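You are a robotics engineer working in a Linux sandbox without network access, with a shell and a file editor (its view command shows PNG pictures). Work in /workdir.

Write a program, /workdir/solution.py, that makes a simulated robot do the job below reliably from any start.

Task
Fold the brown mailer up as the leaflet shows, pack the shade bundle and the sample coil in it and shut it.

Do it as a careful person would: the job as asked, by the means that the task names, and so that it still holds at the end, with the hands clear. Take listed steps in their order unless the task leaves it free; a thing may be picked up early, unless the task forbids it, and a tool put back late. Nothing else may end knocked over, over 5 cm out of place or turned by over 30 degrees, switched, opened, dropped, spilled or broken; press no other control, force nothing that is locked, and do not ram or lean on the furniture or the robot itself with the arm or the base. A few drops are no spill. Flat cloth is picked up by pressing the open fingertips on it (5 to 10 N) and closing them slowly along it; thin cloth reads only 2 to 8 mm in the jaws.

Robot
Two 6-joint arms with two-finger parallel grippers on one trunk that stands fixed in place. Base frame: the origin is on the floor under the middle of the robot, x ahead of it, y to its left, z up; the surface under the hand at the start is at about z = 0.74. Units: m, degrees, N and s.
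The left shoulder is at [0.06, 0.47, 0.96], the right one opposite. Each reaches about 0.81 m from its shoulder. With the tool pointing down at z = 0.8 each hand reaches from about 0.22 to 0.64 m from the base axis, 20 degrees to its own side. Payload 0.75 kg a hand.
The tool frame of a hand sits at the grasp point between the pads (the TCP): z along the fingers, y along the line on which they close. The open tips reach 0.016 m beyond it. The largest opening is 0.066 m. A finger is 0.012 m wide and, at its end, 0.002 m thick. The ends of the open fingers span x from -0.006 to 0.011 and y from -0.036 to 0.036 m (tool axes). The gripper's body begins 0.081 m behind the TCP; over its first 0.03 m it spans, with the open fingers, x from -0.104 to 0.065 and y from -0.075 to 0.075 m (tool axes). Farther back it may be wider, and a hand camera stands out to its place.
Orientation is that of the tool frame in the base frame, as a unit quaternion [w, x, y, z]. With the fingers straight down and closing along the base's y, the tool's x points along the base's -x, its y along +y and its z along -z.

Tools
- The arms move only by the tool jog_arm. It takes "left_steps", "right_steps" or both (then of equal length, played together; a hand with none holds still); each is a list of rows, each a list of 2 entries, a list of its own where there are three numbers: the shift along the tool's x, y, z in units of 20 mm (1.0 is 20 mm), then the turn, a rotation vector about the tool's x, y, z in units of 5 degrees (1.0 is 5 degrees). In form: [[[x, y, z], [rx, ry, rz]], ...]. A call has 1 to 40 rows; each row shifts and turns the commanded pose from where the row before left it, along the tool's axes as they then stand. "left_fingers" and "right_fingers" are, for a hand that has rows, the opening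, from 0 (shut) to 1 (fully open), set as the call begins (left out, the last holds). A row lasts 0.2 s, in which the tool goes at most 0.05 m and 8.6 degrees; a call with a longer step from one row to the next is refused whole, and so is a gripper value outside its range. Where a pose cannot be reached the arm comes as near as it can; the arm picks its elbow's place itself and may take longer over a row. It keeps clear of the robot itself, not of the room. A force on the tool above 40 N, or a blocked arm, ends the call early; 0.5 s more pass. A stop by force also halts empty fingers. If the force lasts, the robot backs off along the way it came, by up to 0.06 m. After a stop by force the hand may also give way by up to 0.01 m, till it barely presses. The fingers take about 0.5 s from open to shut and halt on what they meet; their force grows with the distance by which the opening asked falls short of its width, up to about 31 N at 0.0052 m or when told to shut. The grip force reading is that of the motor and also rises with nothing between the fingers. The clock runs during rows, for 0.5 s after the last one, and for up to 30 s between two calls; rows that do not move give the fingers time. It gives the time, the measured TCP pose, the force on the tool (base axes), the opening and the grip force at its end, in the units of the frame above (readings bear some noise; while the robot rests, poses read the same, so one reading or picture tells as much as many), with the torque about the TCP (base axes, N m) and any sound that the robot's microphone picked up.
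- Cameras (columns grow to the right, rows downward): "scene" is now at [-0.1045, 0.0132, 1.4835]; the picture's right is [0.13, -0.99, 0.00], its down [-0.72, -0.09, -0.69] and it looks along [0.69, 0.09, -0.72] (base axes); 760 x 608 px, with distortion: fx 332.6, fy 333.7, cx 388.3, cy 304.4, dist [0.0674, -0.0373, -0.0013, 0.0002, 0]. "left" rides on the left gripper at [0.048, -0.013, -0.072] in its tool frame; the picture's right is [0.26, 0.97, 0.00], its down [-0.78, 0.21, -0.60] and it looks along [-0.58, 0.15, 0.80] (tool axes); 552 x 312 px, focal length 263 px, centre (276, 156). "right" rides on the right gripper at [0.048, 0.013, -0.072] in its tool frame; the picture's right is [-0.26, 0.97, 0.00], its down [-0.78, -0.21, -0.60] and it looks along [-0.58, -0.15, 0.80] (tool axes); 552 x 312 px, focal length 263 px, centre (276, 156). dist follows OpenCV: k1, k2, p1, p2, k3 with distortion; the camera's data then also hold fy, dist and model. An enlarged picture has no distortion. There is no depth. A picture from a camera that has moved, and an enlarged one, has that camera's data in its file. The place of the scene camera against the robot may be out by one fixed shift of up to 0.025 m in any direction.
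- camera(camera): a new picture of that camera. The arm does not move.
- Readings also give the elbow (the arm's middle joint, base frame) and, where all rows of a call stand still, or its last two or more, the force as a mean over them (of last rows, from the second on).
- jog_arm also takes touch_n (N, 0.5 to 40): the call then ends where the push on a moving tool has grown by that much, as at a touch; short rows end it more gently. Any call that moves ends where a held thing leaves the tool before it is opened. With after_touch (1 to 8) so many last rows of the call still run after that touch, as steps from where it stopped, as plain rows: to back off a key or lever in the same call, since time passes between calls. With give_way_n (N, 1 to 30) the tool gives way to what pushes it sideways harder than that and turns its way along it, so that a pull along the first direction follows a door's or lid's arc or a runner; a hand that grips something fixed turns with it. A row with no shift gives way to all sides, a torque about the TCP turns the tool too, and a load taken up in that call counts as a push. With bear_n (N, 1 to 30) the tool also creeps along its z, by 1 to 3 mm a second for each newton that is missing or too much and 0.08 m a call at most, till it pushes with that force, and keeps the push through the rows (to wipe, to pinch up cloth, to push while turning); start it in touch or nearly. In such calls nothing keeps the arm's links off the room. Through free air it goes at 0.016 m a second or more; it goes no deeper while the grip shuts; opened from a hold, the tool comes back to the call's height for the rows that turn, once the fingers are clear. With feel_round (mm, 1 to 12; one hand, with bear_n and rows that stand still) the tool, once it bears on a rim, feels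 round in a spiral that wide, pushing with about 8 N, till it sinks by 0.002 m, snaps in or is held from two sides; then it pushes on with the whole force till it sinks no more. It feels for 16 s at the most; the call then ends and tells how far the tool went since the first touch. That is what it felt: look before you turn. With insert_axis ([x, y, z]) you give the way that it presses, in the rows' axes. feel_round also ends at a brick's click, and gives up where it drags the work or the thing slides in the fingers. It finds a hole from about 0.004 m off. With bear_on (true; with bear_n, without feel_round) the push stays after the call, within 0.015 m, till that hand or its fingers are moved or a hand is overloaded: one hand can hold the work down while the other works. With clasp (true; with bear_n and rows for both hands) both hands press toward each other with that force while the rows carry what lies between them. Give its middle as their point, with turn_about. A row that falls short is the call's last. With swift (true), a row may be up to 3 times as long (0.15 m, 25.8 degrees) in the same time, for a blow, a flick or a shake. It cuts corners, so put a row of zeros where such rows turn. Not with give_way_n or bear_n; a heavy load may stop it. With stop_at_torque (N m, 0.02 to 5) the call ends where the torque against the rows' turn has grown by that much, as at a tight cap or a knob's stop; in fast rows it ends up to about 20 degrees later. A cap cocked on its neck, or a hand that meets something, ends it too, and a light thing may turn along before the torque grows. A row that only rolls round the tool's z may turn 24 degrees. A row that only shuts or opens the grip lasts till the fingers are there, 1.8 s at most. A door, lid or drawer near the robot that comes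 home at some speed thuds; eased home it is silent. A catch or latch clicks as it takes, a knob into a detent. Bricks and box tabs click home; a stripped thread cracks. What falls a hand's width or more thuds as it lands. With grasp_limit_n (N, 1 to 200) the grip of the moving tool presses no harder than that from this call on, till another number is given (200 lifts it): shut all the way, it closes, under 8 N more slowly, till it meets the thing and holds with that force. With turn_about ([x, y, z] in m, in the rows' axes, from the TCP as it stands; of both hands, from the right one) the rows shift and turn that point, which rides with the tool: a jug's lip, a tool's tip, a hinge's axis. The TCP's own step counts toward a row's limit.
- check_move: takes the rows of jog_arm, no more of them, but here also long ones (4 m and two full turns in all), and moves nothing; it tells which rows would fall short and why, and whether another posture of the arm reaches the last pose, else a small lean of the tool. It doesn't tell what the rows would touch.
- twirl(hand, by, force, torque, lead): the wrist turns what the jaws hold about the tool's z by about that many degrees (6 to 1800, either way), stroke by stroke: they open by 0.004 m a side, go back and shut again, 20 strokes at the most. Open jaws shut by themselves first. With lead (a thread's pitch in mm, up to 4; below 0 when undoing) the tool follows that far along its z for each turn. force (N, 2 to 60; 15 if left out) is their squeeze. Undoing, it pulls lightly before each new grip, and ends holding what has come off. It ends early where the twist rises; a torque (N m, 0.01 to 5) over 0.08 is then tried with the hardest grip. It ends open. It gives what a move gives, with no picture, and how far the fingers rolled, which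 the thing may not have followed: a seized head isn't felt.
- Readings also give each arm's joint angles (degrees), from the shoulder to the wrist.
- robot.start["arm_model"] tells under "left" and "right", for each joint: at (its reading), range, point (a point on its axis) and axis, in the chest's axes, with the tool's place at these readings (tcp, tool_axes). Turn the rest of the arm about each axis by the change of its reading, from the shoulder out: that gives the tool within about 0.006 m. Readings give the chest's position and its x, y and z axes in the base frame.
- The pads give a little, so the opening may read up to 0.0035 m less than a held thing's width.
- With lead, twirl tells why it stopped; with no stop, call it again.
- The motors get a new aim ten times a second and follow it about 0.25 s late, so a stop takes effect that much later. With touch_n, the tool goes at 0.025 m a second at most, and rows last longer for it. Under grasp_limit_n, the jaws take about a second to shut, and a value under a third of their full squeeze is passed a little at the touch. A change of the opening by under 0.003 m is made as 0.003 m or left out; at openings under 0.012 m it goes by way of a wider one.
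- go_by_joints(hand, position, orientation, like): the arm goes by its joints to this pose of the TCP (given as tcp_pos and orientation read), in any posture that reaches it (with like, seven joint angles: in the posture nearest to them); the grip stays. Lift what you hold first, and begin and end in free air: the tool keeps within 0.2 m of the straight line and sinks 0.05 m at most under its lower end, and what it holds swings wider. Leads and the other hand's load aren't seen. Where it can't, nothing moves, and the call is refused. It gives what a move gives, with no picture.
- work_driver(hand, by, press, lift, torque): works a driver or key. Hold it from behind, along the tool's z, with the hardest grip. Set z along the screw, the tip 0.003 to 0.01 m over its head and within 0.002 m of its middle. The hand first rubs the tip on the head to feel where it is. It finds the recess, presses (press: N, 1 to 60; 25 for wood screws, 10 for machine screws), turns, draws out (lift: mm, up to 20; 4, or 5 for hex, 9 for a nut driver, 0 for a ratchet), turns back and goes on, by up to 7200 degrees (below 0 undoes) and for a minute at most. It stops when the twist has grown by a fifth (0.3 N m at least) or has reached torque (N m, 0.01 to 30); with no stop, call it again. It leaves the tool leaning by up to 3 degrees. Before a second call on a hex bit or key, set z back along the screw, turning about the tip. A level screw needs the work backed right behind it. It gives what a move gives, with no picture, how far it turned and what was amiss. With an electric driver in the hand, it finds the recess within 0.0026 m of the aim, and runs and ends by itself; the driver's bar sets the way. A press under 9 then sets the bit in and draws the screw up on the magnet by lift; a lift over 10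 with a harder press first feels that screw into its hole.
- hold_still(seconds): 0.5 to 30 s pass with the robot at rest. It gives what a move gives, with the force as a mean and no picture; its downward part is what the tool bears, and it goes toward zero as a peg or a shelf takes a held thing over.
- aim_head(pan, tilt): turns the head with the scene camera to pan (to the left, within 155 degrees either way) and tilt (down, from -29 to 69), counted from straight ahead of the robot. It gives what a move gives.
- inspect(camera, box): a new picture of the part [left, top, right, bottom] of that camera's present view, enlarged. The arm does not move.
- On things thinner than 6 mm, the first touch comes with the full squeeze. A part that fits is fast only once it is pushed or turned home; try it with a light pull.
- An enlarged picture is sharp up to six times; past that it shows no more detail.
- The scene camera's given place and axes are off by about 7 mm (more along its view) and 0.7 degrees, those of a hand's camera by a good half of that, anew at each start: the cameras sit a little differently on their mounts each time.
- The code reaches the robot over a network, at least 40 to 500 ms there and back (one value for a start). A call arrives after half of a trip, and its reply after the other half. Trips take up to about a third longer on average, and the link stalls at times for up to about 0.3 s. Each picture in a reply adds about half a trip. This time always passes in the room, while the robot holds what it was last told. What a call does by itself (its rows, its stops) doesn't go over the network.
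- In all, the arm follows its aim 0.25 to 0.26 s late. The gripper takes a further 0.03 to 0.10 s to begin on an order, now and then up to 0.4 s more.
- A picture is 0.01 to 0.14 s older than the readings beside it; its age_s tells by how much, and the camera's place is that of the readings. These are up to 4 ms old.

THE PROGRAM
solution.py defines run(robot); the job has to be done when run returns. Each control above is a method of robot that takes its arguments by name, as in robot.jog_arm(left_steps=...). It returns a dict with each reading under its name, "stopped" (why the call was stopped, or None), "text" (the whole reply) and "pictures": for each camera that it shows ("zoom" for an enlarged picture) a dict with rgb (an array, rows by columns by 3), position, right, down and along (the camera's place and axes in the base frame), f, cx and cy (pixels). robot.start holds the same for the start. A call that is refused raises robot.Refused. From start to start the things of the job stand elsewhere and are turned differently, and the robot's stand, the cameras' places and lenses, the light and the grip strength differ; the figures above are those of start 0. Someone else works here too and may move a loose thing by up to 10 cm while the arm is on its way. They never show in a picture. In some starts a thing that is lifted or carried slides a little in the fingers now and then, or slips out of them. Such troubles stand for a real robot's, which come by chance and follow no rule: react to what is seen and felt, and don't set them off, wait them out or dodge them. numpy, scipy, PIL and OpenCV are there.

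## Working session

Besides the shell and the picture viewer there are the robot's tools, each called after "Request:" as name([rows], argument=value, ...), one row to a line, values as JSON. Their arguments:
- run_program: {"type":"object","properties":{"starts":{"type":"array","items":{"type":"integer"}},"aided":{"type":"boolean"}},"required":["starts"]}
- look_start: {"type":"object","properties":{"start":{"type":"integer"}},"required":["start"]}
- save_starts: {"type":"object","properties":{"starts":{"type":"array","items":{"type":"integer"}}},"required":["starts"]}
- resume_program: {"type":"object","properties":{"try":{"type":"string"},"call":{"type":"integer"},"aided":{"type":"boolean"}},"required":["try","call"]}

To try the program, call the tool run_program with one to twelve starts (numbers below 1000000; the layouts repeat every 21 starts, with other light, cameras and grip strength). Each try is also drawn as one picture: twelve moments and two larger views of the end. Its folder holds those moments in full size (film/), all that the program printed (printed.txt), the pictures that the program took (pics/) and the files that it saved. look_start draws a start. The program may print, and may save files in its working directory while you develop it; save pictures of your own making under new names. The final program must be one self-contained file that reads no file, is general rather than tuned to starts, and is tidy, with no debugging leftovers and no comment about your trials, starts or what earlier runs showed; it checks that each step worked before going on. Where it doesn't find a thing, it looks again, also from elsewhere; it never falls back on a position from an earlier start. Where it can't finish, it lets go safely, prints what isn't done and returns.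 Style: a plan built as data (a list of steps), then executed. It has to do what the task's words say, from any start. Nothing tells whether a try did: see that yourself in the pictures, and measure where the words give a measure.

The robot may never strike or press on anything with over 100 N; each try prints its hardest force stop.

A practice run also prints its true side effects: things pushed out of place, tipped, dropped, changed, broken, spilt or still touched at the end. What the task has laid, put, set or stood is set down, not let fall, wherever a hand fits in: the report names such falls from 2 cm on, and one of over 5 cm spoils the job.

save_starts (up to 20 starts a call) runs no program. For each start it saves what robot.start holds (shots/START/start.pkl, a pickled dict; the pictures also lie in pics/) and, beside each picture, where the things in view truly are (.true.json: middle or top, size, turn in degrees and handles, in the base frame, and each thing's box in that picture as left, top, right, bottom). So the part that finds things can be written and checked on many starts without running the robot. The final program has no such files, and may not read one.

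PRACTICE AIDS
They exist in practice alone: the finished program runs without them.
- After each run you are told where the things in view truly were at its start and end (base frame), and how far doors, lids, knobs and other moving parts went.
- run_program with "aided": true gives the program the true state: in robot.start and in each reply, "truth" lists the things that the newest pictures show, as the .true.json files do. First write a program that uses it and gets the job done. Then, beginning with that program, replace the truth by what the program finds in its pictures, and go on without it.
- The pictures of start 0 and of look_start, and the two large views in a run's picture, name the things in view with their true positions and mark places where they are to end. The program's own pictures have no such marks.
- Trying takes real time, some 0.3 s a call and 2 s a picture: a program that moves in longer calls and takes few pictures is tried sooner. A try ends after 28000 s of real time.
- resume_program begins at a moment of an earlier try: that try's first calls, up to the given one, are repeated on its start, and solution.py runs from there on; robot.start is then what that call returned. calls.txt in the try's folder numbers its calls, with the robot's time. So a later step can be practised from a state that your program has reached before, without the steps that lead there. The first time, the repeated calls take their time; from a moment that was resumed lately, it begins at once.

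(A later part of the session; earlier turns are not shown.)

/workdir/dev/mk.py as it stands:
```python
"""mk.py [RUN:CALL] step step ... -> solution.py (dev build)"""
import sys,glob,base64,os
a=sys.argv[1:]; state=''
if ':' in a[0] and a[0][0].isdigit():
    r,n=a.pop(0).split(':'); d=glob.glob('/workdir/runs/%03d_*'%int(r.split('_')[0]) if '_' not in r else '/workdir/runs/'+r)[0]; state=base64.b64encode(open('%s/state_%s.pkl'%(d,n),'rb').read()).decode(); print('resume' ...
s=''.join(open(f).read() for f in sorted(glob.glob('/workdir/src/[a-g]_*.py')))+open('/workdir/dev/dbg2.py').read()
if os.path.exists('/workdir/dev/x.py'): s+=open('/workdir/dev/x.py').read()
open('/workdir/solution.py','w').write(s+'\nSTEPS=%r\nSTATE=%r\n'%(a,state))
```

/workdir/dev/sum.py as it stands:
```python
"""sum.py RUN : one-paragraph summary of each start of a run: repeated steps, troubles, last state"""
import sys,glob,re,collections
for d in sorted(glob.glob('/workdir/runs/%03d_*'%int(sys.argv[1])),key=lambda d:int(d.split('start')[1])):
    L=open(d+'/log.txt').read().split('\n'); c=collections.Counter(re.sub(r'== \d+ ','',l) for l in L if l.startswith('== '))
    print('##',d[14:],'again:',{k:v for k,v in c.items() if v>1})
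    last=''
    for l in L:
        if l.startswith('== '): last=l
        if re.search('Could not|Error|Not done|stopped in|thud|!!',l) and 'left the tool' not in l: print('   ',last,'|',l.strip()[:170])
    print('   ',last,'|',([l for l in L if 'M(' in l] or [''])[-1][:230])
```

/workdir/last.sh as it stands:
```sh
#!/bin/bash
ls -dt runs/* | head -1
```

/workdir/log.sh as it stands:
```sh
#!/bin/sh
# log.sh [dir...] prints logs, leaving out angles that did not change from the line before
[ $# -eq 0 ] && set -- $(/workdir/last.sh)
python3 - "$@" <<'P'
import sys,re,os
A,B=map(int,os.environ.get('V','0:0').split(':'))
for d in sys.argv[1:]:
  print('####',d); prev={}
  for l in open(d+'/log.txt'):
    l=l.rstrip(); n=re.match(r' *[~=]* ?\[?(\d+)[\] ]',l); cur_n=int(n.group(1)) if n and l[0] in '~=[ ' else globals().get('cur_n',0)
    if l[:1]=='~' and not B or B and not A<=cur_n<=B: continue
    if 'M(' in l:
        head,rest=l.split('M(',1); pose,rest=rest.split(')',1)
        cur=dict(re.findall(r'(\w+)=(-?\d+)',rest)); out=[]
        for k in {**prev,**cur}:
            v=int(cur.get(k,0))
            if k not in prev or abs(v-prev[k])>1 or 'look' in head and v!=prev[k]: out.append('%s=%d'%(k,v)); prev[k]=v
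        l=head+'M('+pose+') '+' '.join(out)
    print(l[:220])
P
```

View /workdir/runs/088_start20/film.png

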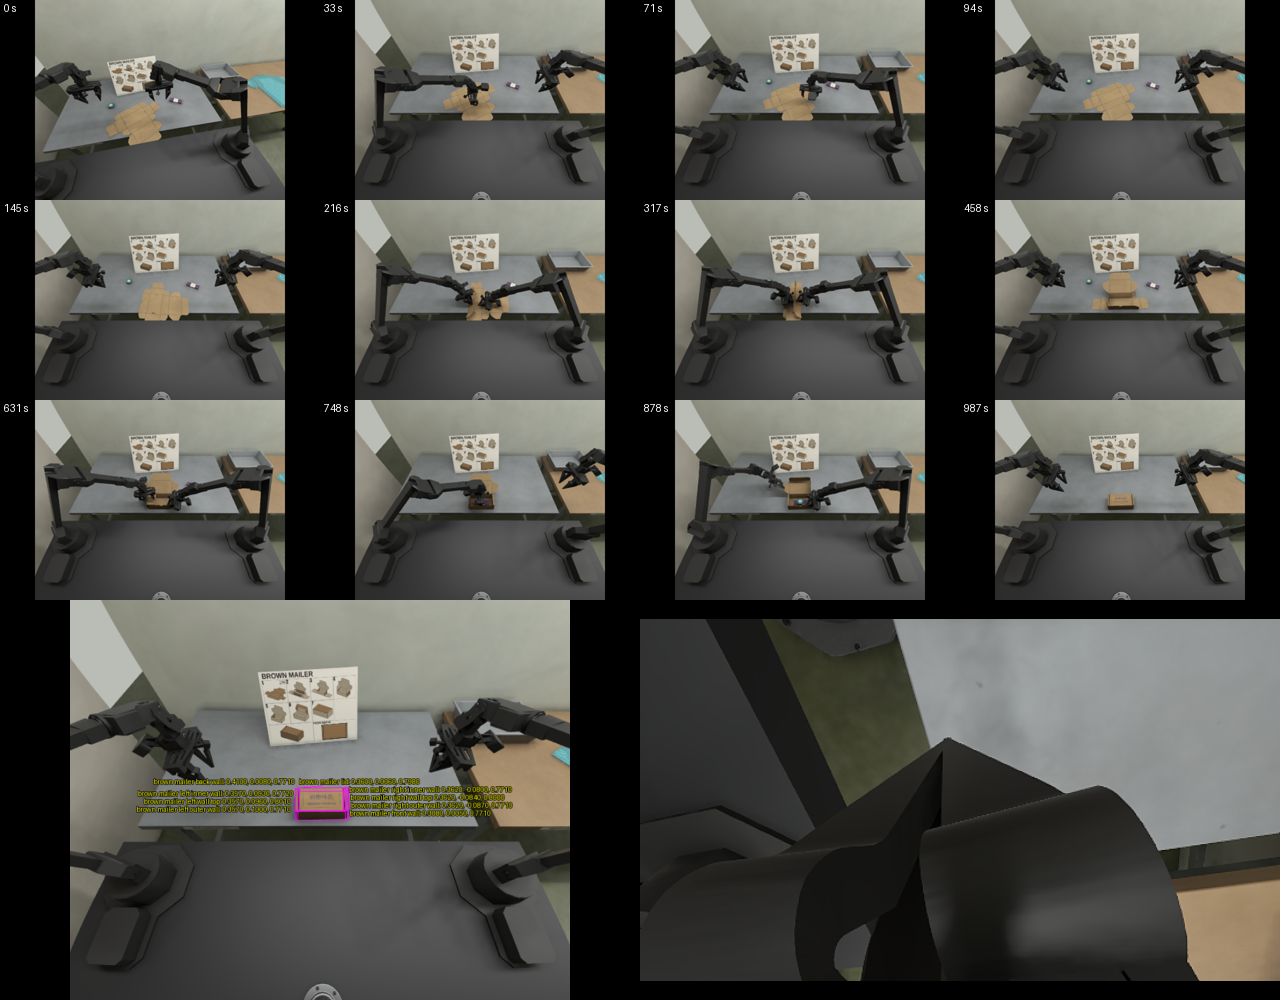

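```bash
cd /workdir; df -h . | tail -1; du -sh runs; ls runs/088_start20/pics | tail -5; python3 dev/mk.py plan
```

```text
/dev/vda        252G  2.9G   79G   4% /
1.5G	runs
413_zoom.png
418_zoom.json
418_zoom.png
440_zoom.json
440_zoom.png
```

Request:
run_program(starts=[22,23,24,25,26,27,28,29], aided=true)

```text
start 22: the program ran to its end; ended at 1140 s after 437 calls; force stops 0; side effects: none; picture: runs/089_start22/film.png
truly, at the start (base frame, m): brown mailer middle [0.38, 0.037, 0.741], turned -148.0 degrees; shade bundle middle [0.28, -0.205, 0.748], turned 177.0 degrees; brown mailer inside top [0.383, 0.034, 0.743], turned -148.0 degrees; sample coil middle [0.384, 0.309, 0.749], turned 29.0 degrees; brown mailer left front ear middle [0.433, 0.165, 0.741], turned to -0.0 degrees (shut 90.0, open 0.0); brown mailer right back ear middle [0.328, -0.09, 0.741], turned to 0.0 degrees (shut 90.0, open 0.0); brown mailer front wall middle [0.337, 0.105, 0.741], turned to 0.0 degrees (shut 90.0, open 0.0); brown mailer right lid wing middle [0.379, -0.154, 0.741], turned to 0.0 degrees (shut 90.0, open 0.0); brown mailer right outer wall middle [0.277, -0.029, 0.741], turned to -0.0 degrees (shut 90.0, open 0.0); brown mailer right wall top middle [0.249, -0.046, 0.741], turned to -0.0 degrees (shut 90.0, open 0.0); brown mailer back wall middle [0.424, -0.031, 0.741], turned to -0.0 degrees (shut 90.0, open 0.0); brown mailer right inner wall middle [0.222, -0.064, 0.741], turned to 0.0 degrees (shut 90.0, open 0.0); brown mailer left outer wall middle [0.484, 0.103, 0.741], turned to -0.0 degrees (shut 90.0, open 0.0); brown mailer lid middle [0.467, -0.098, 0.741], turned to -0.0 degrees (shut 90.0, open 0.0); brown mailer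 left wall top middle [0.512, 0.121, 0.741], turned to -0.0 degrees (shut 90.0, open 0.0); brown mailer right front ear middle [0.243, 0.044, 0.741], turned to -0.0 degrees (shut 90.0, open 0.0)
truly, at the end (base frame, m): brown mailer middle [0.357, -0.006, 0.741], turned -89.0 degrees; sample coil middle [0.358, -0.003, 0.769], turned 121.0 degrees; brown mailer right wall top middle [0.359, -0.096, 0.8], turned to 94.3 degrees (shut 90.0, open 0.0); brown mailer left wall top middle [0.356, 0.084, 0.801], turned to 87.9 degrees (shut 90.0, open 0.0); brown mailer right outer wall middle [0.359, -0.1, 0.771], turned to 89.6 degrees (shut 90.0, open 0.0); brown mailer right front ear middle [0.329, -0.097, 0.77], turned to 89.4 degrees (shut 90.0, open 0.0); brown mailer right inner wall middle [0.359, -0.093, 0.771], turned to 85.0 degrees (shut 90.0, open 0.0); brown mailer left outer wall middle [0.356, 0.087, 0.771], turned to 89.5 degrees (shut 90.0, open 0.0); brown mailer right lid wing middle [0.359, -0.085, 0.777], turned to 99.4 degrees (shut 90.0, open 0.0); brown mailer left front ear middle [0.327, 0.083, 0.77], turned to 89.4 degrees (shut 90.0, open 0.0); brown mailer left inner wall middle [0.356, 0.08, 0.772], turned to 91.3 degrees (shut 90.0, open 0.0); brown mailer left lid wing middle [0.357, 0.072, 0.777], turned to 99.4 degrees (shut 90.0, open 0.0); brown mailer lid middle [0.358, -0.006, 0.798], turned to 91.4 degrees (shut 90.0, open 0.0); brown mailer front wall middle [0.305, -0.007, 0.771], turned to 89.1 degrees (shut 90.0, open 0.0); brown mailer tuck flap middle [0.308, -0.007, 0.77], turned to 88.2 degrees (shut 90.0, open 0.0); brown mailer back wall middle [0.408, -0.006, 0.771], turned to 91.3 degrees (shut 90.0, open 0.0)
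truly, parts that move: brown mailer left front ear turns from 90 (shut) to 0 (open) degrees: -0 at the start, -26.8 to 158.7 on the way, 89.4 at the end; brown mailer right back ear turns from 90 (shut) to 0 (open) degrees: 0 at the start, -75.2 to 155.7 on the way, 89.5 at the end; brown mailer front wall turns from 90 (shut) to 0 (open) degrees: 0 at the start, 0 to 146 on the way, 89.1 at the end; brown mailer right lid wing turns from 90 (shut) to 0 (open) degrees: 0 at the start, -15.6 to 172 on the way, 99.4 at the end; brown mailer right outer wall turns from 90 (shut) to 0 (open) degrees: -0 at the start, -0 to 90.4 on the way, 89.6 at the end; brown mailer right wall top turns from 90 (shut) to 0 (open) degrees: -0 at the start, -0.1 to 98.7 on the way, 94.3 at the end; brown mailer back wall turns from 90 (shut) to 0 (open) degrees: -0 at the start, -0.6 to 160.1 on the way, 91.3 at the end; brown mailer right inner wall turns from 90 (shut) to 0 (open) degrees: 0 at the start, -0.1 to 111.7 on the way, 85 at the end

start 23: the program ran to its end; ended at 993 s after 393 calls; force stops 0; side effects: none; picture: runs/089_start23/film.png
truly, at the start (base frame, m): brown mailer middle [0.341, -0.035, 0.741], turned -90.0 degrees; shade bundle middle [0.622, -0.321, 0.748], turned -50.0 degrees; brown mailer inside top [0.345, -0.035, 0.743], turned -90.0 degrees; sample coil middle [0.448, 0.323, 0.749], turned 30.0 degrees; brown mailer left inner wall middle [0.341, 0.153, 0.741], turned to -0.0 degrees (shut 90.0, open 0.0); brown mailer left wall top middle [0.341, 0.121, 0.741], turned to -0.0 degrees (shut 90.0, open 0.0); brown mailer left outer wall middle [0.341, 0.088, 0.741], turned to -0.0 degrees (shut 90.0, open 0.0); brown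 mailer left front ear middle [0.262, 0.077, 0.741], turned to -0.0 degrees (shut 90.0, open 0.0); brown mailer left back ear middle [0.421, 0.078, 0.741], turned to 0.0 degrees (shut 90.0, open 0.0); brown mailer front wall middle [0.261, -0.035, 0.741], turned to 0.0 degrees (shut 90.0, open 0.0); brown mailer left lid wing middle [0.502, 0.069, 0.741], turned to 0.0 degrees (shut 90.0, open 0.0); brown mailer back wall middle [0.423, -0.035, 0.741], turned to -0.0 degrees (shut 90.0, open 0.0); brown mailer lid middle [0.502, -0.035, 0.741], turned to -0.0 degrees (shut 90.0, open 0.0); brown mailer right front ear middle [0.262, -0.147, 0.741], turned to -0.0 degrees (shut 90.0, open 0.0); brown mailer right outer wall middle [0.342, -0.158, 0.741], turned to -0.0 degrees (shut 90.0, open 0.0); brown mailer right back ear middle [0.421, -0.147, 0.741], turned to 0.0 degrees (shut 90.0, open 0.0)
truly, at the end (base frame, m): brown mailer middle [0.36, -0.004, 0.742], turned -90.0 degrees; sample coil middle [0.36, 0.0, 0.769], turned 122.0 degrees; brown mailer right wall top middle [0.36, -0.094, 0.8], turned to 94.9 degrees (shut 90.0, open 0.0); brown mailer left wall top middle [0.36, 0.086, 0.801], turned to 88.7 degrees (shut 90.0, open 0.0); brown mailer right outer wall middle [0.36, -0.098, 0.771], turned to 89.6 degrees (shut 90.0, open 0.0); brown mailer right front ear middle [0.331, -0.094, 0.77], turned to 89.4 degrees (shut 90.0, open 0.0); brown mailer right inner wall middle [0.36, -0.091, 0.771], turned to 84.4 degrees (shut 90.0, open 0.0); brown mailer right lid wing middle [0.361, -0.083, 0.777], turned to 99.1 degrees (shut 90.0, open 0.0); brown mailer left outer wall middle [0.36, 0.089, 0.771], turned to 89.5 degrees (shut 90.0, open 0.0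); brown mailer left front ear middle [0.33, 0.086, 0.77], turned to 89.4 degrees (shut 90.0, open 0.0); brown mailer left inner wall middle [0.36, 0.082, 0.772], turned to 90.6 degrees (shut 90.0, open 0.0); brown mailer left lid wing middle [0.361, 0.074, 0.777], turned to 99.1 degrees (shut 90.0, open 0.0); brown mailer lid middle [0.36, -0.004, 0.798], turned to 91.4 degrees (shut 90.0, open 0.0); brown mailer front wall middle [0.308, -0.004, 0.771], turned to 89.1 degrees (shut 90.0, open 0.0); brown mailer tuck flap middle [0.311, -0.004, 0.77], turned to 88.2 degrees (shut 90.0, open 0.0); brown mailer back wall middle [0.411, -0.004, 0.771], turned to 91.3 degrees (shut 90.0, open 0.0)
truly, parts that move: brown mailer left inner wall turns from 90 (shut) to 0 (open) degrees: -0 at the start, -0 to 111.6 on the way, 90.6 at the end; brown mailer left wall top turns from 90 (shut) to 0 (open) degrees: -0 at the start, -0.1 to 99.2 on the way, 88.7 at the end; brown mailer left outer wall turns from 90 (shut) to 0 (open) degrees: -0 at the start, -0 to 90.4 on the way, 89.5 at the end; brown mailer left front ear turns from 90 (shut) to 0 (open) degrees: -0 at the start, -27.9 to 154.3 on the way, 89.4 at the end; brown mailer left back ear turns from 90 (shut) to 0 (open) degrees: 0 at the start, -61.9 to 158.8 on the way, 89.5 at the end; brown mailer front wall turns from 90 (shut) to 0 (open) degrees: 0 at the start, 0 to 146.7 on the way, 89.1 at the end; brown mailer left lid wing turns from 90 (shut) to 0 (open) degrees: 0 at the start, -0.4 to 172 on the way, 99.1 at the end; brown mailer back wall turns from 90 (shut) to 0 (open) degrees: -0 at the start, -0.6 to 155.9 on the way, 91.3 at the end

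start 24: the program ran to its end; ended at 1160 s after 414 calls; force stops 0; side effects: none; picture: runs/089_start24/film.png
truly, at the start (base frame, m): brown mailer middle [0.486, -0.029, 0.741], turned 126.0 degrees; shade bundle middle [0.402, -0.304, 0.748], turned 145.0 degrees; brown mailer inside top [0.483, -0.031, 0.743], turned 126.0 degrees; sample coil middle [0.43, 0.284, 0.749], turned 172.0 degrees; brown mailer left lid wing middle [0.416, -0.207, 0.741], turned to 0.0 degrees (shut 90.0, open 0.0); brown mailer lid middle [0.356, -0.122, 0.741], turned to -0.0 degrees (shut 90.0, open 0.0); brown mailer tuck flap middle [0.294, -0.167, 0.741], turned to -0.0 degrees (shut 90.0, open 0.0); brown mailer left back ear middle [0.487, -0.167, 0.741], turned to 0.0 degrees (shut 90.0, open 0.0); brown mailer back wall middle [0.42, -0.076, 0.741], turned to -0.0 degrees (shut 90.0, open 0.0); brown mailer right inner wall middle [0.376, 0.124, 0.741], turned to -0.0 degrees (shut 90.0, open 0.0); brown mailer right wall top middle [0.395, 0.098, 0.741], turned to -0.0 degrees (shut 90.0, open 0.0); brown mailer right lid wing middle [0.295, -0.039, 0.741], turned to 0.0 degrees (shut 90.0, open 0.0); brown mailer right outer wall middle [0.414, 0.071, 0.741], turned to -0.0 degrees (shut 90.0, open 0.0); brown mailer right back ear middle [0.356, 0.016, 0.741], turned to 0.0 degrees (shut 90.0, open 0.0); brown mailer left outer wall middle [0.558, -0.129, 0.741], turned to -0.0 degrees (shut 90.0, open 0.0); brown mailer left wall top middle [0.577, -0.155, 0.741], turned to -0.0 degrees (shut 90.0, open 0.0)
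truly, at the end (base frame, m): brown mailer middle [0.356, 0.001, 0.742], turned -88.0 degrees; sample coil middle [0.356, 0.007, 0.769], turned -97.0 degrees; brown mailer right wall top middle [0.359, -0.09, 0.8], turned to 94.9 degrees (shut 90.0, open 0.0); brown mailer left wall top middle [0.353, 0.091, 0.801], turned to 87.7 degrees (shut 90.0, open 0.0); brown mailer right outer wall middle [0.359, -0.093, 0.771], turned to 89.6 degrees (shut 90.0, open 0.0); brown mailer right front ear middle [0.33, -0.09, 0.77], turned to 89.4 degrees (shut 90.0, open 0.0); brown mailer left outer wall middle [0.353, 0.094, 0.771], turned to 89.5 degrees (shut 90.0, open 0.0); brown mailer right inner wall middle [0.359, -0.086, 0.771], turned to 84.3 degrees (shut 90.0, open 0.0); brown mailer right lid wing middle [0.36, -0.078, 0.777], turned to 99.8 degrees (shut 90.0, open 0.0); brown mailer left front ear middle [0.324, 0.09, 0.77], turned to 89.4 degrees (shut 90.0, open 0.0); brown mailer left inner wall middle [0.353, 0.087, 0.772], turned to 91.5 degrees (shut 90.0, open 0.0); brown mailer left lid wing middle [0.354, 0.079, 0.777], turned to 100.8 degrees (shut 90.0, open 0.0); brown mailer lid middle [0.356, 0.001, 0.798], turned to 91.4 degrees (shut 90.0, open 0.0); brown mailer front wall middle [0.304, -0.001, 0.771], turned to 89.1 degrees (shut 90.0, open 0.0); brown mailer tuck flap middle [0.307, -0.001, 0.77], turned to 88.2 degrees (shut 90.0, open 0.0); brown mailer back wall middle [0.407, 0.002, 0.771], turned to 91.3 degrees (shut 90.0, open 0.0)
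truly, parts that move: brown mailer left lid wing turns from 90 (shut) to 0 (open) degrees: 0 at the start, -1.2 to 172 on the way, 100.8 at the end; brown mailer lid turns from 90 (shut) to 0 (open) degrees: -0 at the start, -75.4 to 91.4 on the way, 91.4 at the end; brown mailer tuck flap turns from 90 (shut) to 0 (open) degrees: -0 at the start, -0 to 116.6 on the way, 88.2 at the end; brown mailer left back ear turns from 90 (shut) to 0 (open) degrees: 0 at the start, -75 to 158.9 on the way, 89.5 at the end; brown mailer back wall turns from 90 (shut) to 0 (open) degrees: -0 at the start, -0.6 to 160 on the way, 91.3 at the end; brown mailer right inner wall turns from 90 (shut) to 0 (open) degrees: -0 at the start, -0 to 110.5 on the way, 84.3 at the end; brown mailer right wall top turns from 90 (shut) to 0 (open) degrees: -0 at the start, -0 to 98.9 on the way, 94.9 at the end; brown mailer right lid wing turns from 90 (shut) to 0 (open) degrees: 0 at the start, -20.9 to 172 on the way, 99.8 at the end

start 25: the program ran to its end; ended at 997 s after 394 calls; force stops 0; side effects: none; picture: runs/089_start25/film.png
truly, at the start (base frame, m): brown mailer middle [0.382, -0.009, 0.741], turned -58.0 degrees; shade bundle middle [0.287, -0.243, 0.748], turned 109.0 degrees; brown mailer inside top [0.385, -0.007, 0.743], turned -58.0 degrees; sample coil middle [0.445, 0.433, 0.749], turned -172.0 degrees; brown mailer right front ear middle [0.373, -0.146, 0.741], turned to -0.0 degrees (shut 90.0, open 0.0); brown mailer front wall middle [0.313, -0.051, 0.741], turned to 0.0 degrees (shut 90.0, open 0.0); brown mailer left back ear middle [0.391, 0.129, 0.741], turned to 0.0 degrees (shut 90.0, open 0.0); brown mailer left inner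 wall middle [0.283, 0.151, 0.741], turned to -0.0 degrees (shut 90.0, open 0.0); brown mailer left lid wing middle [0.464, 0.164, 0.741], turned to 0.0 degrees (shut 90.0, open 0.0); brown mailer left wall top middle [0.3, 0.124, 0.741], turned to -0.0 degrees (shut 90.0, open 0.0); brown mailer left outer wall middle [0.317, 0.096, 0.741], turned to -0.0 degrees (shut 90.0, open 0.0); brown mailer right outer wall middle [0.447, -0.113, 0.741], turned to -0.0 degrees (shut 90.0, open 0.0); brown mailer right wall top middle [0.464, -0.141, 0.741], turned to -0.0 degrees (shut 90.0, open 0.0); brown mailer right inner wall middle [0.481, -0.168, 0.741], turned to -0.0 degrees (shut 90.0, open 0.0); brown mailer back wall middle [0.451, 0.034, 0.741], turned to -0.0 degrees (shut 90.0, open 0.0); brown mailer left front ear middle [0.255, 0.045, 0.741], turned to -0.0 degrees (shut 90.0, open 0.0)
truly, at the end (base frame, m): brown mailer middle [0.357, -0.003, 0.741], turned -90.0 degrees; sample coil middle [0.36, 0.0, 0.769], turned -81.0 degrees; brown mailer right wall top middle [0.358, -0.093, 0.8], turned to 94.8 degrees (shut 90.0, open 0.0); brown mailer left wall top middle [0.357, 0.087, 0.801], turned to 88.3 degrees (shut 90.0, open 0.0); brown mailer right outer wall middle [0.358, -0.096, 0.771], turned to 89.6 degrees (shut 90.0, open 0.0); brown mailer left outer wall middle [0.357, 0.091, 0.771], turned to 89.5 degrees (shut 90.0, open 0.0); brown mailer right front ear middle [0.329, -0.093, 0.77], turned to 89.4 degrees (shut 90.0, open 0.0); brown mailer left front ear middle [0.327, 0.087, 0.77], turned to 89.4 degrees (shut 90.0, open 0.0); brown mailer right inner wall middle [0.358, -0.089, 0.771], turned to 84.4 degrees (shut 90.0, open 0.0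); brown mailer left inner wall middle [0.357, 0.084, 0.772], turned to 91.0 degrees (shut 90.0, open 0.0); brown mailer right lid wing middle [0.359, -0.081, 0.777], turned to 99.3 degrees (shut 90.0, open 0.0); brown mailer left lid wing middle [0.358, 0.075, 0.777], turned to 100.3 degrees (shut 90.0, open 0.0); brown mailer lid middle [0.358, -0.003, 0.798], turned to 91.4 degrees (shut 90.0, open 0.0); brown mailer front wall middle [0.305, -0.003, 0.771], turned to 89.1 degrees (shut 90.0, open 0.0); brown mailer tuck flap middle [0.308, -0.003, 0.77], turned to 88.2 degrees (shut 90.0, open 0.0); brown mailer back wall middle [0.408, -0.002, 0.771], turned to 91.3 degrees (shut 90.0, open 0.0)
truly, parts that move: brown mailer right front ear turns from 90 (shut) to 0 (open) degrees: -0 at the start, -20.3 to 153.9 on the way, 89.4 at the end; brown mailer front wall turns from 90 (shut) to 0 (open) degrees: 0 at the start, 0 to 143.6 on the way, 89.1 at the end; brown mailer left back ear turns from 90 (shut) to 0 (open) degrees: 0 at the start, -69.2 to 161 on the way, 89.5 at the end; brown mailer left inner wall turns from 90 (shut) to 0 (open) degrees: -0 at the start, -0 to 110.3 on the way, 91 at the end; brown mailer left lid wing turns from 90 (shut) to 0 (open) degrees: 0 at the start, -1 to 172 on the way, 100.3 at the end; brown mailer left wall top turns from 90 (shut) to 0 (open) degrees: -0 at the start, -0.1 to 98.1 on the way, 88.3 at the end; brown mailer left outer wall turns from 90 (shut) to 0 (open) degrees: -0 at the start, -0 to 90.3 on the way, 89.5 at the end; brown mailer right outer wall turns from 90 (shut) to 0 (open) degrees: -0 at the start, -0 to 90.4 on the way, 89.6 at the end

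start 26: the program ran to its end; ended at 1094 s after 422 calls; force stops 0; side effects: none; picture: runs/089_start26/film.png
truly, at the start (base frame, m): brown mailer middle [0.462, 0.013, 0.741], turned 83.0 degrees; shade bundle middle [0.423, -0.354, 0.748], turned -77.0 degrees; brown mailer inside top [0.458, 0.014, 0.743], turned 83.0 degrees; sample coil middle [0.374, 0.308, 0.749], turned -168.0 degrees; brown mailer right back ear middle [0.396, 0.134, 0.741], turned to 0.0 degrees (shut 90.0, open 0.0); brown mailer right lid wing middle [0.315, 0.135, 0.741], turned to 0.0 degrees (shut 90.0, open 0.0); brown mailer right wall top middle [0.48, 0.168, 0.741], turned to -0.0 degrees (shut 90.0, open 0.0); brown mailer right outer wall middle [0.476, 0.136, 0.741], turned to -0.0 degrees (shut 90.0, open 0.0); brown mailer right inner wall middle [0.484, 0.2, 0.741], turned to -0.0 degrees (shut 90.0, open 0.0); brown mailer back wall middle [0.382, 0.023, 0.741], turned to -0.0 degrees (shut 90.0, open 0.0); brown mailer lid middle [0.303, 0.032, 0.741], turned to -0.0 degrees (shut 90.0, open 0.0); brown mailer right front ear middle [0.554, 0.116, 0.741], turned to -0.0 degrees (shut 90.0, open 0.0); brown mailer left back ear middle [0.371, -0.089, 0.741], turned to 0.0 degrees (shut 90.0, open 0.0); brown mailer left lid wing middle [0.291, -0.071, 0.741], turned to 0.0 degrees (shut 90.0, open 0.0); brown mailer tuck flap middle [0.228, 0.04, 0.741], turned to -0.0 degrees (shut 90.0, open 0.0); brown mailer left inner wall middle [0.441, -0.173, 0.741], turned to -0.0 degrees (shut 90.0, open 0.0)
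truly, at the end (base frame, m): brown mailer middle [0.359, -0.002, 0.741], turned -91.0 degrees; sample coil middle [0.362, -0.001, 0.769], turned -79.0 degrees; brown mailer left wall top middle [0.36, 0.088, 0.801], turned to 87.7 degrees (shut 90.0, open 0.0); brown mailer right wall top middle [0.357, -0.092, 0.8], turned to 94.0 degrees (shut 90.0, open 0.0); brown mailer left outer wall middle [0.36, 0.092, 0.771], turned to 89.5 degrees (shut 90.0, open 0.0); brown mailer left front ear middle [0.331, 0.089, 0.77], turned to 89.4 degrees (shut 90.0, open 0.0); brown mailer right outer wall middle [0.357, -0.095, 0.771], turned to 89.5 degrees (shut 90.0, open 0.0); brown mailer left inner wall middle [0.36, 0.085, 0.772], turned to 91.6 degrees (shut 90.0, open 0.0); brown mailer right front ear middle [0.328, -0.091, 0.77], turned to 89.4 degrees (shut 90.0, open 0.0); brown mailer left lid wing middle [0.361, 0.077, 0.777], turned to 99.2 degrees (shut 90.0, open 0.0); brown mailer right inner wall middle [0.357, -0.088, 0.771], turned to 85.3 degrees (shut 90.0, open 0.0); brown mailer right lid wing middle [0.359, -0.08, 0.777], turned to 99.1 degrees (shut 90.0, open 0.0); brown mailer lid middle [0.359, -0.002, 0.798], turned to 91.4 degrees (shut 90.0, open 0.0); brown mailer front wall middle [0.307, -0.001, 0.771], turned to 89.2 degrees (shut 90.0, open 0.0); brown mailer tuck flap middle [0.31, -0.001, 0.77], turned to 88.1 degrees (shut 90.0, open 0.0); brown mailer back wall middle [0.41, -0.002, 0.771], turned to 91.2 degrees (shut 90.0, open 0.0)
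truly, parts that move: brown mailer right back ear turns from 90 (shut) to 0 (open) degrees: 0 at the start, -68.5 to 158.3 on the way, 89.5 at the end; brown mailer right lid wing turns from 90 (shut) to 0 (open) degrees: 0 at the start, -14.6 to 172 on the way, 99.1 at the end; brown mailer right wall top turns from 90 (shut) to 0 (open) degrees: -0 at the start, -0 to 97.8 on the way, 94 at the end; brown mailer right outer wall turns from 90 (shut) to 0 (open) degrees: -0 at the start, -0 to 90.4 on the way, 89.5 at the end; brown mailer right inner wall turns from 90 (shut) to 0 (open) degrees: -0 at the start, -0 to 108.8 on the way, 85.3 at the end; brown mailer back wall turns from 90 (shut) to 0 (open) degrees: -0 at the start, -0.5 to 157.9 on the way, 91.2 at the end; brown mailer lid turns from 90 (shut) to 0 (open) degrees: -0 at the start, -71.7 to 91.4 on the way, 91.4 at the end; brown mailer right front ear turns from 90 (shut) to 0 (open) degrees: -0 at the start, -14.2 to 155.4 on the way, 89.4 at the end

start 27: the program ran to its end; ended at 1089 s after 411 calls; force stops 0; side effects: none; picture: runs/089_start27/film.png
truly, at the start (base frame, m): brown mailer middle [0.385, 0.01, 0.741], turned -161.0 degrees; shade bundle middle [0.477, -0.371, 0.748], turned -12.0 degrees; brown mailer inside top [0.386, 0.006, 0.743], turned -161.0 degrees; sample coil middle [0.44, 0.273, 0.749], turned -125.0 degrees; brown mailer front wall middle [0.359, 0.086, 0.741], turned to 0.0 degrees (shut 90.0, open 0.0); brown mailer right lid wing middle [0.338, -0.176, 0.741], turned to 0.0 degrees (shut 90.0, open 0.0); brown mailer right back ear middle [0.303, -0.102, 0.741], turned to 0.0 degrees (shut 90.0, open 0.0); brown mailer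 right front ear middle [0.253, 0.049, 0.741], turned to -0.0 degrees (shut 90.0, open 0.0); brown mailer lid middle [0.436, -0.143, 0.741], turned to -0.0 degrees (shut 90.0, open 0.0); brown mailer left front ear middle [0.466, 0.121, 0.741], turned to -0.0 degrees (shut 90.0, open 0.0); brown mailer back wall middle [0.41, -0.067, 0.741], turned to -0.0 degrees (shut 90.0, open 0.0); brown mailer right outer wall middle [0.268, -0.03, 0.741], turned to -0.0 degrees (shut 90.0, open 0.0); brown mailer tuck flap middle [0.46, -0.214, 0.741], turned to -0.0 degrees (shut 90.0, open 0.0); brown mailer right wall top middle [0.237, -0.04, 0.741], turned to -0.0 degrees (shut 90.0, open 0.0); brown mailer right inner wall middle [0.207, -0.05, 0.741], turned to -0.0 degrees (shut 90.0, open 0.0); brown mailer left outer wall middle [0.501, 0.049, 0.741], turned to -0.0 degrees (shut 90.0, open 0.0)
truly, at the end (base frame, m): brown mailer middle [0.355, 0.002, 0.742], turned -88.0 degrees; sample coil middle [0.359, 0.004, 0.769], turned -32.0 degrees; brown mailer left wall top middle [0.353, 0.092, 0.801], turned to 88.3 degrees (shut 90.0, open 0.0); brown mailer right wall top middle [0.358, -0.088, 0.8], turned to 94.9 degrees (shut 90.0, open 0.0); brown mailer left outer wall middle [0.352, 0.096, 0.771], turned to 89.5 degrees (shut 90.0, open 0.0); brown mailer right outer wall middle [0.358, -0.091, 0.771], turned to 89.6 degrees (shut 90.0, open 0.0); brown mailer right front ear middle [0.329, -0.089, 0.77], turned to 89.4 degrees (shut 90.0, open 0.0); brown mailer left front ear middle [0.323, 0.091, 0.77], turned to 89.4 degrees (shut 90.0, open 0.0); brown mailer left inner wall middle [0.353, 0.089, 0.772], turned to 91.0 degrees (shut 90.0, open 0.0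); brown mailer right inner wall middle [0.358, -0.084, 0.771], turned to 84.4 degrees (shut 90.0, open 0.0); brown mailer left lid wing middle [0.354, 0.081, 0.777], turned to 99.6 degrees (shut 90.0, open 0.0); brown mailer right lid wing middle [0.359, -0.076, 0.777], turned to 99.7 degrees (shut 90.0, open 0.0); brown mailer lid middle [0.356, 0.002, 0.798], turned to 91.4 degrees (shut 90.0, open 0.0); brown mailer front wall middle [0.303, 0.001, 0.771], turned to 89.1 degrees (shut 90.0, open 0.0); brown mailer tuck flap middle [0.306, 0.001, 0.77], turned to 88.2 degrees (shut 90.0, open 0.0); brown mailer back wall middle [0.406, 0.004, 0.771], turned to 91.3 degrees (shut 90.0, open 0.0)
truly, parts that move: brown mailer front wall turns from 90 (shut) to 0 (open) degrees: 0 at the start, 0 to 145.8 on the way, 89.1 at the end; brown mailer right lid wing turns from 90 (shut) to 0 (open) degrees: 0 at the start, -17.6 to 172 on the way, 99.7 at the end; brown mailer right back ear turns from 90 (shut) to 0 (open) degrees: 0 at the start, -74.3 to 160.8 on the way, 89.5 at the end; brown mailer right front ear turns from 90 (shut) to 0 (open) degrees: -0 at the start, -26.4 to 157.2 on the way, 89.4 at the end; brown mailer lid turns from 90 (shut) to 0 (open) degrees: -0 at the start, -74.4 to 91.4 on the way, 91.4 at the end; brown mailer left front ear turns from 90 (shut) to 0 (open) degrees: -0 at the start, -26.4 to 152.7 on the way, 89.4 at the end; brown mailer back wall turns from 90 (shut) to 0 (open) degrees: -0 at the start, -0.6 to 159.8 on the way, 91.3 at the end; brown mailer right outer wall turns from 90 (shut) to 0 (open) degrees: -0 at the start, -0 to 90.4 on the way, 89.6 at the end

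start 28: the program ran to its end; ended at 972 s after 380 calls; force stops 1, the hardest at 43 N; side effects: none; picture: runs/089_start28/film.png
truly, at the start (base frame, m): brown mailer middle [0.361, 0.077, 0.741], turned -104.0 degrees; shade bundle middle [0.481, -0.249, 0.748], turned 151.0 degrees; brown mailer inside top [0.365, 0.076, 0.743], turned -104.0 degrees; sample coil middle [0.553, 0.372, 0.749], turned 158.0 degrees; brown mailer left inner wall middle [0.405, 0.26, 0.741], turned to -0.0 degrees (shut 90.0, open 0.0); brown mailer left wall top middle [0.397, 0.229, 0.741], turned to -0.0 degrees (shut 90.0, open 0.0); brown mailer left outer wall middle [0.39, 0.197, 0.741], turned to -0.0 degrees (shut 90.0, open 0.0); brown mailer right wall top middle [0.324, -0.074, 0.741], turned to -0.0 degrees (shut 90.0, open 0.0); brown mailer right inner wall middle [0.317, -0.106, 0.741], turned to -0.0 degrees (shut 90.0, open 0.0); brown mailer left front ear middle [0.31, 0.205, 0.741], turned to -0.0 degrees (shut 90.0, open 0.0); brown mailer right front ear middle [0.257, -0.014, 0.741], turned to -0.0 degrees (shut 90.0, open 0.0); brown mailer left back ear middle [0.464, 0.168, 0.741], turned to 0.0 degrees (shut 90.0, open 0.0); brown mailer right outer wall middle [0.332, -0.043, 0.741], turned to -0.0 degrees (shut 90.0, open 0.0); brown mailer right back ear middle [0.412, -0.051, 0.741], turned to 0.0 degrees (shut 90.0, open 0.0); brown mailer left lid wing middle [0.541, 0.14, 0.741], turned to 0.0 degrees (shut 90.0, open 0.0); brown mailer front wall middle [0.282, 0.096, 0.741], turned to 0.0 degrees (shut 90.0, open 0.0)
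truly, at the end (base frame, m): brown mailer middle [0.356, -0.007, 0.741], turned -92.0 degrees; shade bundle middle [0.534, -0.295, 0.748], turned 151.0 degrees; brown mailer inside top [0.36, -0.007, 0.743], turned -92.0 degrees; sample coil middle [0.553, 0.372, 0.749], turned 158.0 degrees; brown mailer left inner wall middle [0.359, 0.118, 0.822], turned to 0.9 degrees (shut 90.0, open 0.0); brown mailer left wall top middle [0.36, 0.123, 0.791], turned to 47.3 degrees (shut 90.0, open 0.0); brown mailer right lid wing middle [0.438, -0.113, 0.838], turned to 0.9 degrees (shut 90.0, open 0.0); brown mailer right wall top middle [0.353, -0.097, 0.801], turned to 89.8 degrees (shut 90.0, open 0.0); brown mailer left lid wing middle [0.444, 0.094, 0.838], turned to 0.1 degrees (shut 90.0, open 0.0); brown mailer left outer wall middle [0.359, 0.105, 0.765], turned to 51.1 degrees (shut 90.0, open 0.0); brown mailer right outer wall middle [0.353, -0.101, 0.771], turned to 89.5 degrees (shut 90.0, open 0.0); brown mailer right front ear middle [0.324, -0.096, 0.77], turned to 89.4 degrees (shut 90.0, open 0.0); brown mailer right inner wall middle [0.353, -0.093, 0.772], turned to 89.5 degrees (shut 90.0, open 0.0); brown mailer left front ear middle [0.329, 0.085, 0.77], turned to 87.7 degrees (shut 90.0, open 0.0); brown mailer left back ear middle [0.388, 0.082, 0.77], turned to 90.2 degrees (shut 90.0, open 0.0); brown mailer tuck flap middle [0.491, -0.011, 0.894], turned to 0.8 degrees (shut 90.0, open 0.0)
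truly, parts that move: brown mailer left inner wall turns from 90 (shut) to 0 (open) degrees: -0 at the start, -11.7 to 12.2 on the way, 0.9 at the end; brown mailer left wall top turns from 90 (shut) to 0 (open) degrees: -0 at the start, -0 to 103.2 on the way, 47.3 at the end; brown mailer left outer wall turns from 90 (shut) to 0 (open) degrees: -0 at the start, -0 to 90.5 on the way, 51.1 at the end; brown mailer right wall top turns from 90 (shut) to 0 (open) degrees: -0 at the start, -0 to 98.8 on the way, 89.8 at the end; brown mailer right inner wall turns from 90 (shut) to 0 (open) degrees: -0 at the start, -0 to 112 on the way, 89.5 at the end; brown mailer left front ear turns from 90 (shut) to 0 (open) degrees: -0 at the start, -17.3 to 154.6 on the way, 87.7 at the end; brown mailer right front ear turns from 90 (shut) to 0 (open) degrees: -0 at the start, -17.3 to 156.5 on the way, 89.4 at the end; brown mailer left back ear turns from 90 (shut) to 0 (open) degrees: 0 at the start, -74.4 to 160.8 on the way, 90.2 at the end

start 29: the program ran to its end; ended at 1211 s after 454 calls; force stops 0; side effects: none; picture: runs/089_start29/film.png
truly, at the start (base frame, m): brown mailer middle [0.364, -0.09, 0.741], turned -120.0 degrees; shade bundle middle [0.342, -0.406, 0.748], turned 142.0 degrees; brown mailer inside top [0.368, -0.092, 0.743], turned -120.0 degrees; sample coil middle [0.317, 0.314, 0.749], turned -49.0 degrees; brown mailer right lid wing middle [0.452, -0.26, 0.741], turned to 0.0 degrees (shut 90.0, open 0.0); brown mailer left front ear middle [0.351, 0.047, 0.741], turned to -0.0 degrees (shut 90.0, open 0.0); brown mailer right back ear middle [0.377, -0.227, 0.741], turned to 0.0 degrees (shut 90.0,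 open 0.0); brown mailer left wall top middle [0.442, 0.045, 0.741], turned to -0.0 degrees (shut 90.0, open 0.0); brown mailer left outer wall middle [0.426, 0.017, 0.741], turned to -0.0 degrees (shut 90.0, open 0.0); brown mailer left inner wall middle [0.458, 0.073, 0.741], turned to -0.0 degrees (shut 90.0, open 0.0); brown mailer lid middle [0.503, -0.17, 0.741], turned to -0.0 degrees (shut 90.0, open 0.0); brown mailer front wall middle [0.294, -0.05, 0.741], turned to 0.0 degrees (shut 90.0, open 0.0); brown mailer tuck flap middle [0.569, -0.208, 0.741], turned to -0.0 degrees (shut 90.0, open 0.0); brown mailer back wall middle [0.435, -0.13, 0.741], turned to -0.0 degrees (shut 90.0, open 0.0); brown mailer right wall top middle [0.287, -0.225, 0.741], turned to -0.0 degrees (shut 90.0, open 0.0); brown mailer right outer wall middle [0.303, -0.197, 0.741], turned to -0.0 degrees (shut 90.0, open 0.0)
truly, at the end (base frame, m): brown mailer middle [0.36, -0.007, 0.741], turned -91.0 degrees; sample coil middle [0.36, -0.006, 0.769], turned 34.0 degrees; brown mailer right wall top middle [0.358, -0.097, 0.8], turned to 94.4 degrees (shut 90.0, open 0.0); brown mailer left wall top middle [0.361, 0.083, 0.801], turned to 81.5 degrees (shut 90.0, open 0.0); brown mailer right outer wall middle [0.358, -0.1, 0.771], turned to 89.6 degrees (shut 90.0, open 0.0); brown mailer right front ear middle [0.329, -0.097, 0.77], turned to 89.4 degrees (shut 90.0, open 0.0); brown mailer right inner wall middle [0.358, -0.093, 0.771], turned to 84.9 degrees (shut 90.0, open 0.0); brown mailer right lid wing middle [0.36, -0.085, 0.777], turned to 100.4 degrees (shut 90.0, open 0.0); brown mailer left outer wall middle [0.361, 0.087, 0.771], turned to 89.6 degrees (shut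 90.0, open 0.0); brown mailer left front ear middle [0.331, 0.084, 0.77], turned to 89.4 degrees (shut 90.0, open 0.0); brown mailer left inner wall middle [0.361, 0.079, 0.773], turned to 97.8 degrees (shut 90.0, open 0.0); brown mailer left lid wing middle [0.362, 0.071, 0.777], turned to 100.5 degrees (shut 90.0, open 0.0); brown mailer lid middle [0.36, -0.007, 0.798], turned to 91.4 degrees (shut 90.0, open 0.0); brown mailer front wall middle [0.308, -0.006, 0.771], turned to 89.1 degrees (shut 90.0, open 0.0); brown mailer tuck flap middle [0.311, -0.006, 0.77], turned to 88.2 degrees (shut 90.0, open 0.0); brown mailer back wall middle [0.41, -0.008, 0.771], turned to 91.3 degrees (shut 90.0, open 0.0)
truly, parts that move: brown mailer right lid wing turns from 90 (shut) to 0 (open) degrees: 0 at the start, -12.7 to 172 on the way, 100.4 at the end; brown mailer left front ear turns from 90 (shut) to 0 (open) degrees: -0 at the start, -18.6 to 154.3 on the way, 89.4 at the end; brown mailer right back ear turns from 90 (shut) to 0 (open) degrees: 0 at the start, -70.5 to 162.5 on the way, 89.5 at the end; brown mailer left wall top turns from 90 (shut) to 0 (open) degrees: -0 at the start, -0.1 to 98.2 on the way, 81.5 at the end; brown mailer left outer wall turns from 90 (shut) to 0 (open) degrees: -0 at the start, -0 to 90.4 on the way, 89.6 at the end; brown mailer left inner wall turns from 90 (shut) to 0 (open) degrees: -0 at the start, -5.4 to 109.6 on the way, 97.8 at the end; brown mailer lid turns from 90 (shut) to 0 (open) degrees: -0 at the start, -73.8 to 91.4 on the way, 91.4 at the end; brown mailer front wall turns from 90 (shut) to 0 (open) degrees: 0 at the start, 0 to 143 on the way, 89.1 at the end
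```

```bash
cd /workdir; python3 dev/sum.py 89; ./log.sh runs/089_start28 | sed -n '/left front ear/,$p' | cut -c1-200
```

```text
## 089_start22 again: {'move the bundle out of the way': 3, 'move the coil out of the way': 2, 'lay the blank crosswise': 2}
    == 48 move the bundle out of the way | Could not move the bundle out of the way: the bundle is not between the fingers
    == 412 shut the lid | [437] look 0.84 e(0.7 0.9 -0.6) Lw~90 M(361,-5,-88.6) F=89 B=91 Lid=91 T=88 Lfe=89 Lbe=90 Lo=90 Lt=88 Li=91 Lw=99 Rfe=89 Rbe=90 Ro=90 Rt=94 Ri=85 Rw=99
## 089_start23 again: {'move the coil out of the way': 2, 'lay the blank crosswise': 2}
    == 368 shut the lid | [393] look 0.85 e(0.8 0.5 0.4)  M(361,-5,-90.6) F=89 B=91 Lid=91 T=88 Lfe=89 Lbe=90 Lo=90 Lt=89 Li=91 Lw=99 Rfe=89 Rbe=90 Ro=90 Rt=95 Ri=84 Rw=99
## 089_start24 again: {'move the bundle out of the way': 2, 'move the coil out of the way': 2, 'lay the blank crosswise': 3}
    == 389 shut the lid | [414] look 0.79 e(1.3 2.0 0.4) F~78 M(354,-2,-89.0) F=89 B=91 Lid=91 T=88 Lfe=89 Lbe=90 Lo=90 Lt=88 Li=92 Lw=101 Rfe=89 Rbe=90 Ro=90 Rt=95 Ri=84 Rw=100
## 089_start25 again: {'move the bundle out of the way': 2, 'lay the blank crosswise': 2}
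    == 369 shut the lid | [394] look 0.87 e(-0.1 1.9 0.1)  M(358,-1,-89.7) F=89 B=91 Lid=91 T=88 Lfe=89 Lbe=90 Lo=90 Lt=88 Li=91 Lw=100 Rfe=89 Rbe=90 Ro=90 Rt=95 Ri=84 Rw=99
## 089_start26 again: {'move the bundle out of the way': 2, 'move the coil out of the way': 2, 'lay the blank crosswise': 2, 'pack the bundle': 2}
    == 292 pack the bundle | Could not pack the bundle: the bundle is not between the fingers
    == 397 shut the lid | [422] look 0.86 e(0.5 1.5 0.1)  M(357,1,-90.4) F=89 B=91 Lid=91 T=88 Lfe=89 Lbe=90 Lo=90 Lt=88 Li=92 Lw=99 Rfe=89 Rbe=90 Ro=90 Rt=94 Ri=85 Rw=99
## 089_start27 again: {'move the bundle out of the way': 2, 'move the coil out of the way': 2, 'lay the blank crosswise': 2}
    == 386 shut the lid | [411] look 0.86 e(-0.1 1.9 0.4)  M(351,-2,-88.6) F=89 B=91 Lid=91 T=88 Lfe=89 Lbe=90 Lo=90 Lt=88 Li=91 Lw=100 Rfe=89 Rbe=90 Ro=90 Rt=95 Ri=84 Rw=100
## 089_start28 again: {'move the bundle out of the way': 2, 'lay the blank crosswise': 3, 'roll the left side wall over': 6}
    == 239 roll the left side wall over | [265] stopped in row 3 (left hand): the force on the tool passed its limit at 43 N (the readings are from after the stop); the commanded pose is now the measured one
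    == 239 roll the left side wall over | Could not roll the left side wall over: a move was stopped: stopped in row 3 (left hand): the force on the tool passed its limit at 43 N (the readings are from after the 
    == 357 roll the left side wall over | Not done: roll the left side wall over, and all that follows it.
    == 375 let go of the mailer | [380] look 0.79 e(-0.2 0.8 -0.3) Li~65 M(360,-6,-90.8) F=90 B=89 Lid=-41 Lfe=88 Lbe=90 Lo=51 Lt=47 Rfe=89 Rbe=89 Ro=90 Rt=90 Ri=90
## 089_start29 again: {'move the bundle out of the way': 2, 'move the coil out of the way': 2, 'lay the blank crosswise': 3, 'roll the left side wall over': 2, 'pack the coil': 2}
    == 342 pack the coil | Could not pack the coil: the coil is not between the fingers
    == 429 shut the lid | [454] look 0.85 e(1.1 1.1 0.1)  M(362,-2,-90.4) F=89 B=91 Lid=91 T=88 Lfe=89 Lbe=90 Lo=90 Lt=82 Li=98 Lw=100 Rfe=89 Rbe=90 Ro=90 Rt=94 Ri=85 Rw=100
== 156 fold in the left front ear
[162] look 0.81 e(-0.1 0.3 -0.2)  M(362,3,-89.8) F=88 B=87
[168] look 0.86 e(-0.3 0.3 -0.1)  M(359,3,-89.2) Lfe=88 Rfe=-5
== 168 fold in the left back ear
[174] look 0.82 e(-0.8 0.5 -0.1)  M(358,2,-89.2) Lfe=70 B=80 Lid=-41 Lbe=91
== 174 fold in the right front ear
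[178] look 0.83 e(-0.6 -0.0 -0.1)  M(358,2,-89.2) F=85
[185] look 0.83 e(-0.3 -0.0 0.1)  M(363,-0,-89.5) F=88 B=81 Rbe=-38
[191] look 0.86 e(-0.2 -0.1 -0.0)  M(360,-0,-89.8) Rfe=89
== 191 fold in the right back ear
[197] look 0.83 e(-0.4 0.4 -0.1)  M(359,-0,-89.8) F=89 Rfe=71 B=78 Rbe=90
== 197 set the back wall upright
[202] look 0.83 e(0.3 0.6 0.0)  M(360,3,-88.0) B=91 Rw=1
== 202 roll the right side wall over
  [218] stopped in row 2 (right hand): the held thing left the tool; the commanded pose is now the measured one
  [228] heard: click
[234] look 0.81 e(-0.0 1.1 -0.5)  M(362,5,-88.2) Rfe=89 B=88 Rbe=89 Ro=90 Rt=81 Ri=99
== 234 lock the right side wall
[239] look 0.82 e(0.2 1.3 -0.5)  M(361,5,-88.2) Rt=90 Ri=90
== 239 roll the left side wall over
[243] look 0.82 e(0.1 0.8 -0.1)  M(361,5,-88.6) 
[250] look 0.82 e(-0.7 0.9 0.0)  M(364,-0,-89.8 t1) F=90 B=89
  [265] stopped in row 3 (left hand): the force on the tool passed its limit at 43 N (the readings are from after the stop); the commanded pose is now the measured one
Could not roll the left side wall over: a move was stopped: stopped in row 3 (left hand): the force on the tool passed its limit at 43 N (the readings are from after the stop); the commanded pose is n
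[273] look 0.79 e(-0.7 1.1 -0.3) Lt~40 Li~62 M(364,-3,-90.4) F=89 Lfe=88 Lo=48 Lt=56 Li=2
== 273 roll the left side wall over
[279] look 0.79 e(-0.4 0.1 0.1) Lt~39 Li~62 M(365,-3,-90.8) 
  [295] stopped in row 5 (left hand): the held thing left the tool; the commanded pose is now the measured one
[300] look 0.77 e(-0.1 0.5 -0.1) Lt~39 Li~62 M(361,-5,-90.8 t1) F=90 Lbe=90 Lt=53 Li=0
== 300 roll the left side wall over
[318] look 0.78 e(-0.0 1.3 0.0) Lt~40 Li~62 M(360,-5,-91.1) F=89 Rt=89 Lo=50 Lt=51
== 318 roll the left side wall over
[336] look 0.76 e(-0.2 0.1 -0.1) Lt~39 Li~61 M(360,-5,-91.1) F=90 Lo=51 Lt=48
== 336 roll the left side wall over
  [343] stopped in row 4 (left hand): the held thing left the tool; the commanded pose is now the measured one
[357] look 0.77 e(-0.1 0.2 -0.2) Li~65 M(360,-5,-91.1) Rw=0 Lo=52
== 357 roll the left side wall over
[375] look 0.76 e(-0.1 0.7 0.0) Li~65 M(359,-5,-91.4) Lt=47
Not done: roll the left side wall over, and all that follows it.
== 375 let go of the mailer
[379] look 0.76 e(-0.0 0.7 -0.3) Li~65 M(360,-6,-90.8) T=0 Rt=90 Lo=51
[380] look 0.79 e(-0.2 0.8 -0.3) Li~65 M(360,-6,-90.8) 
```

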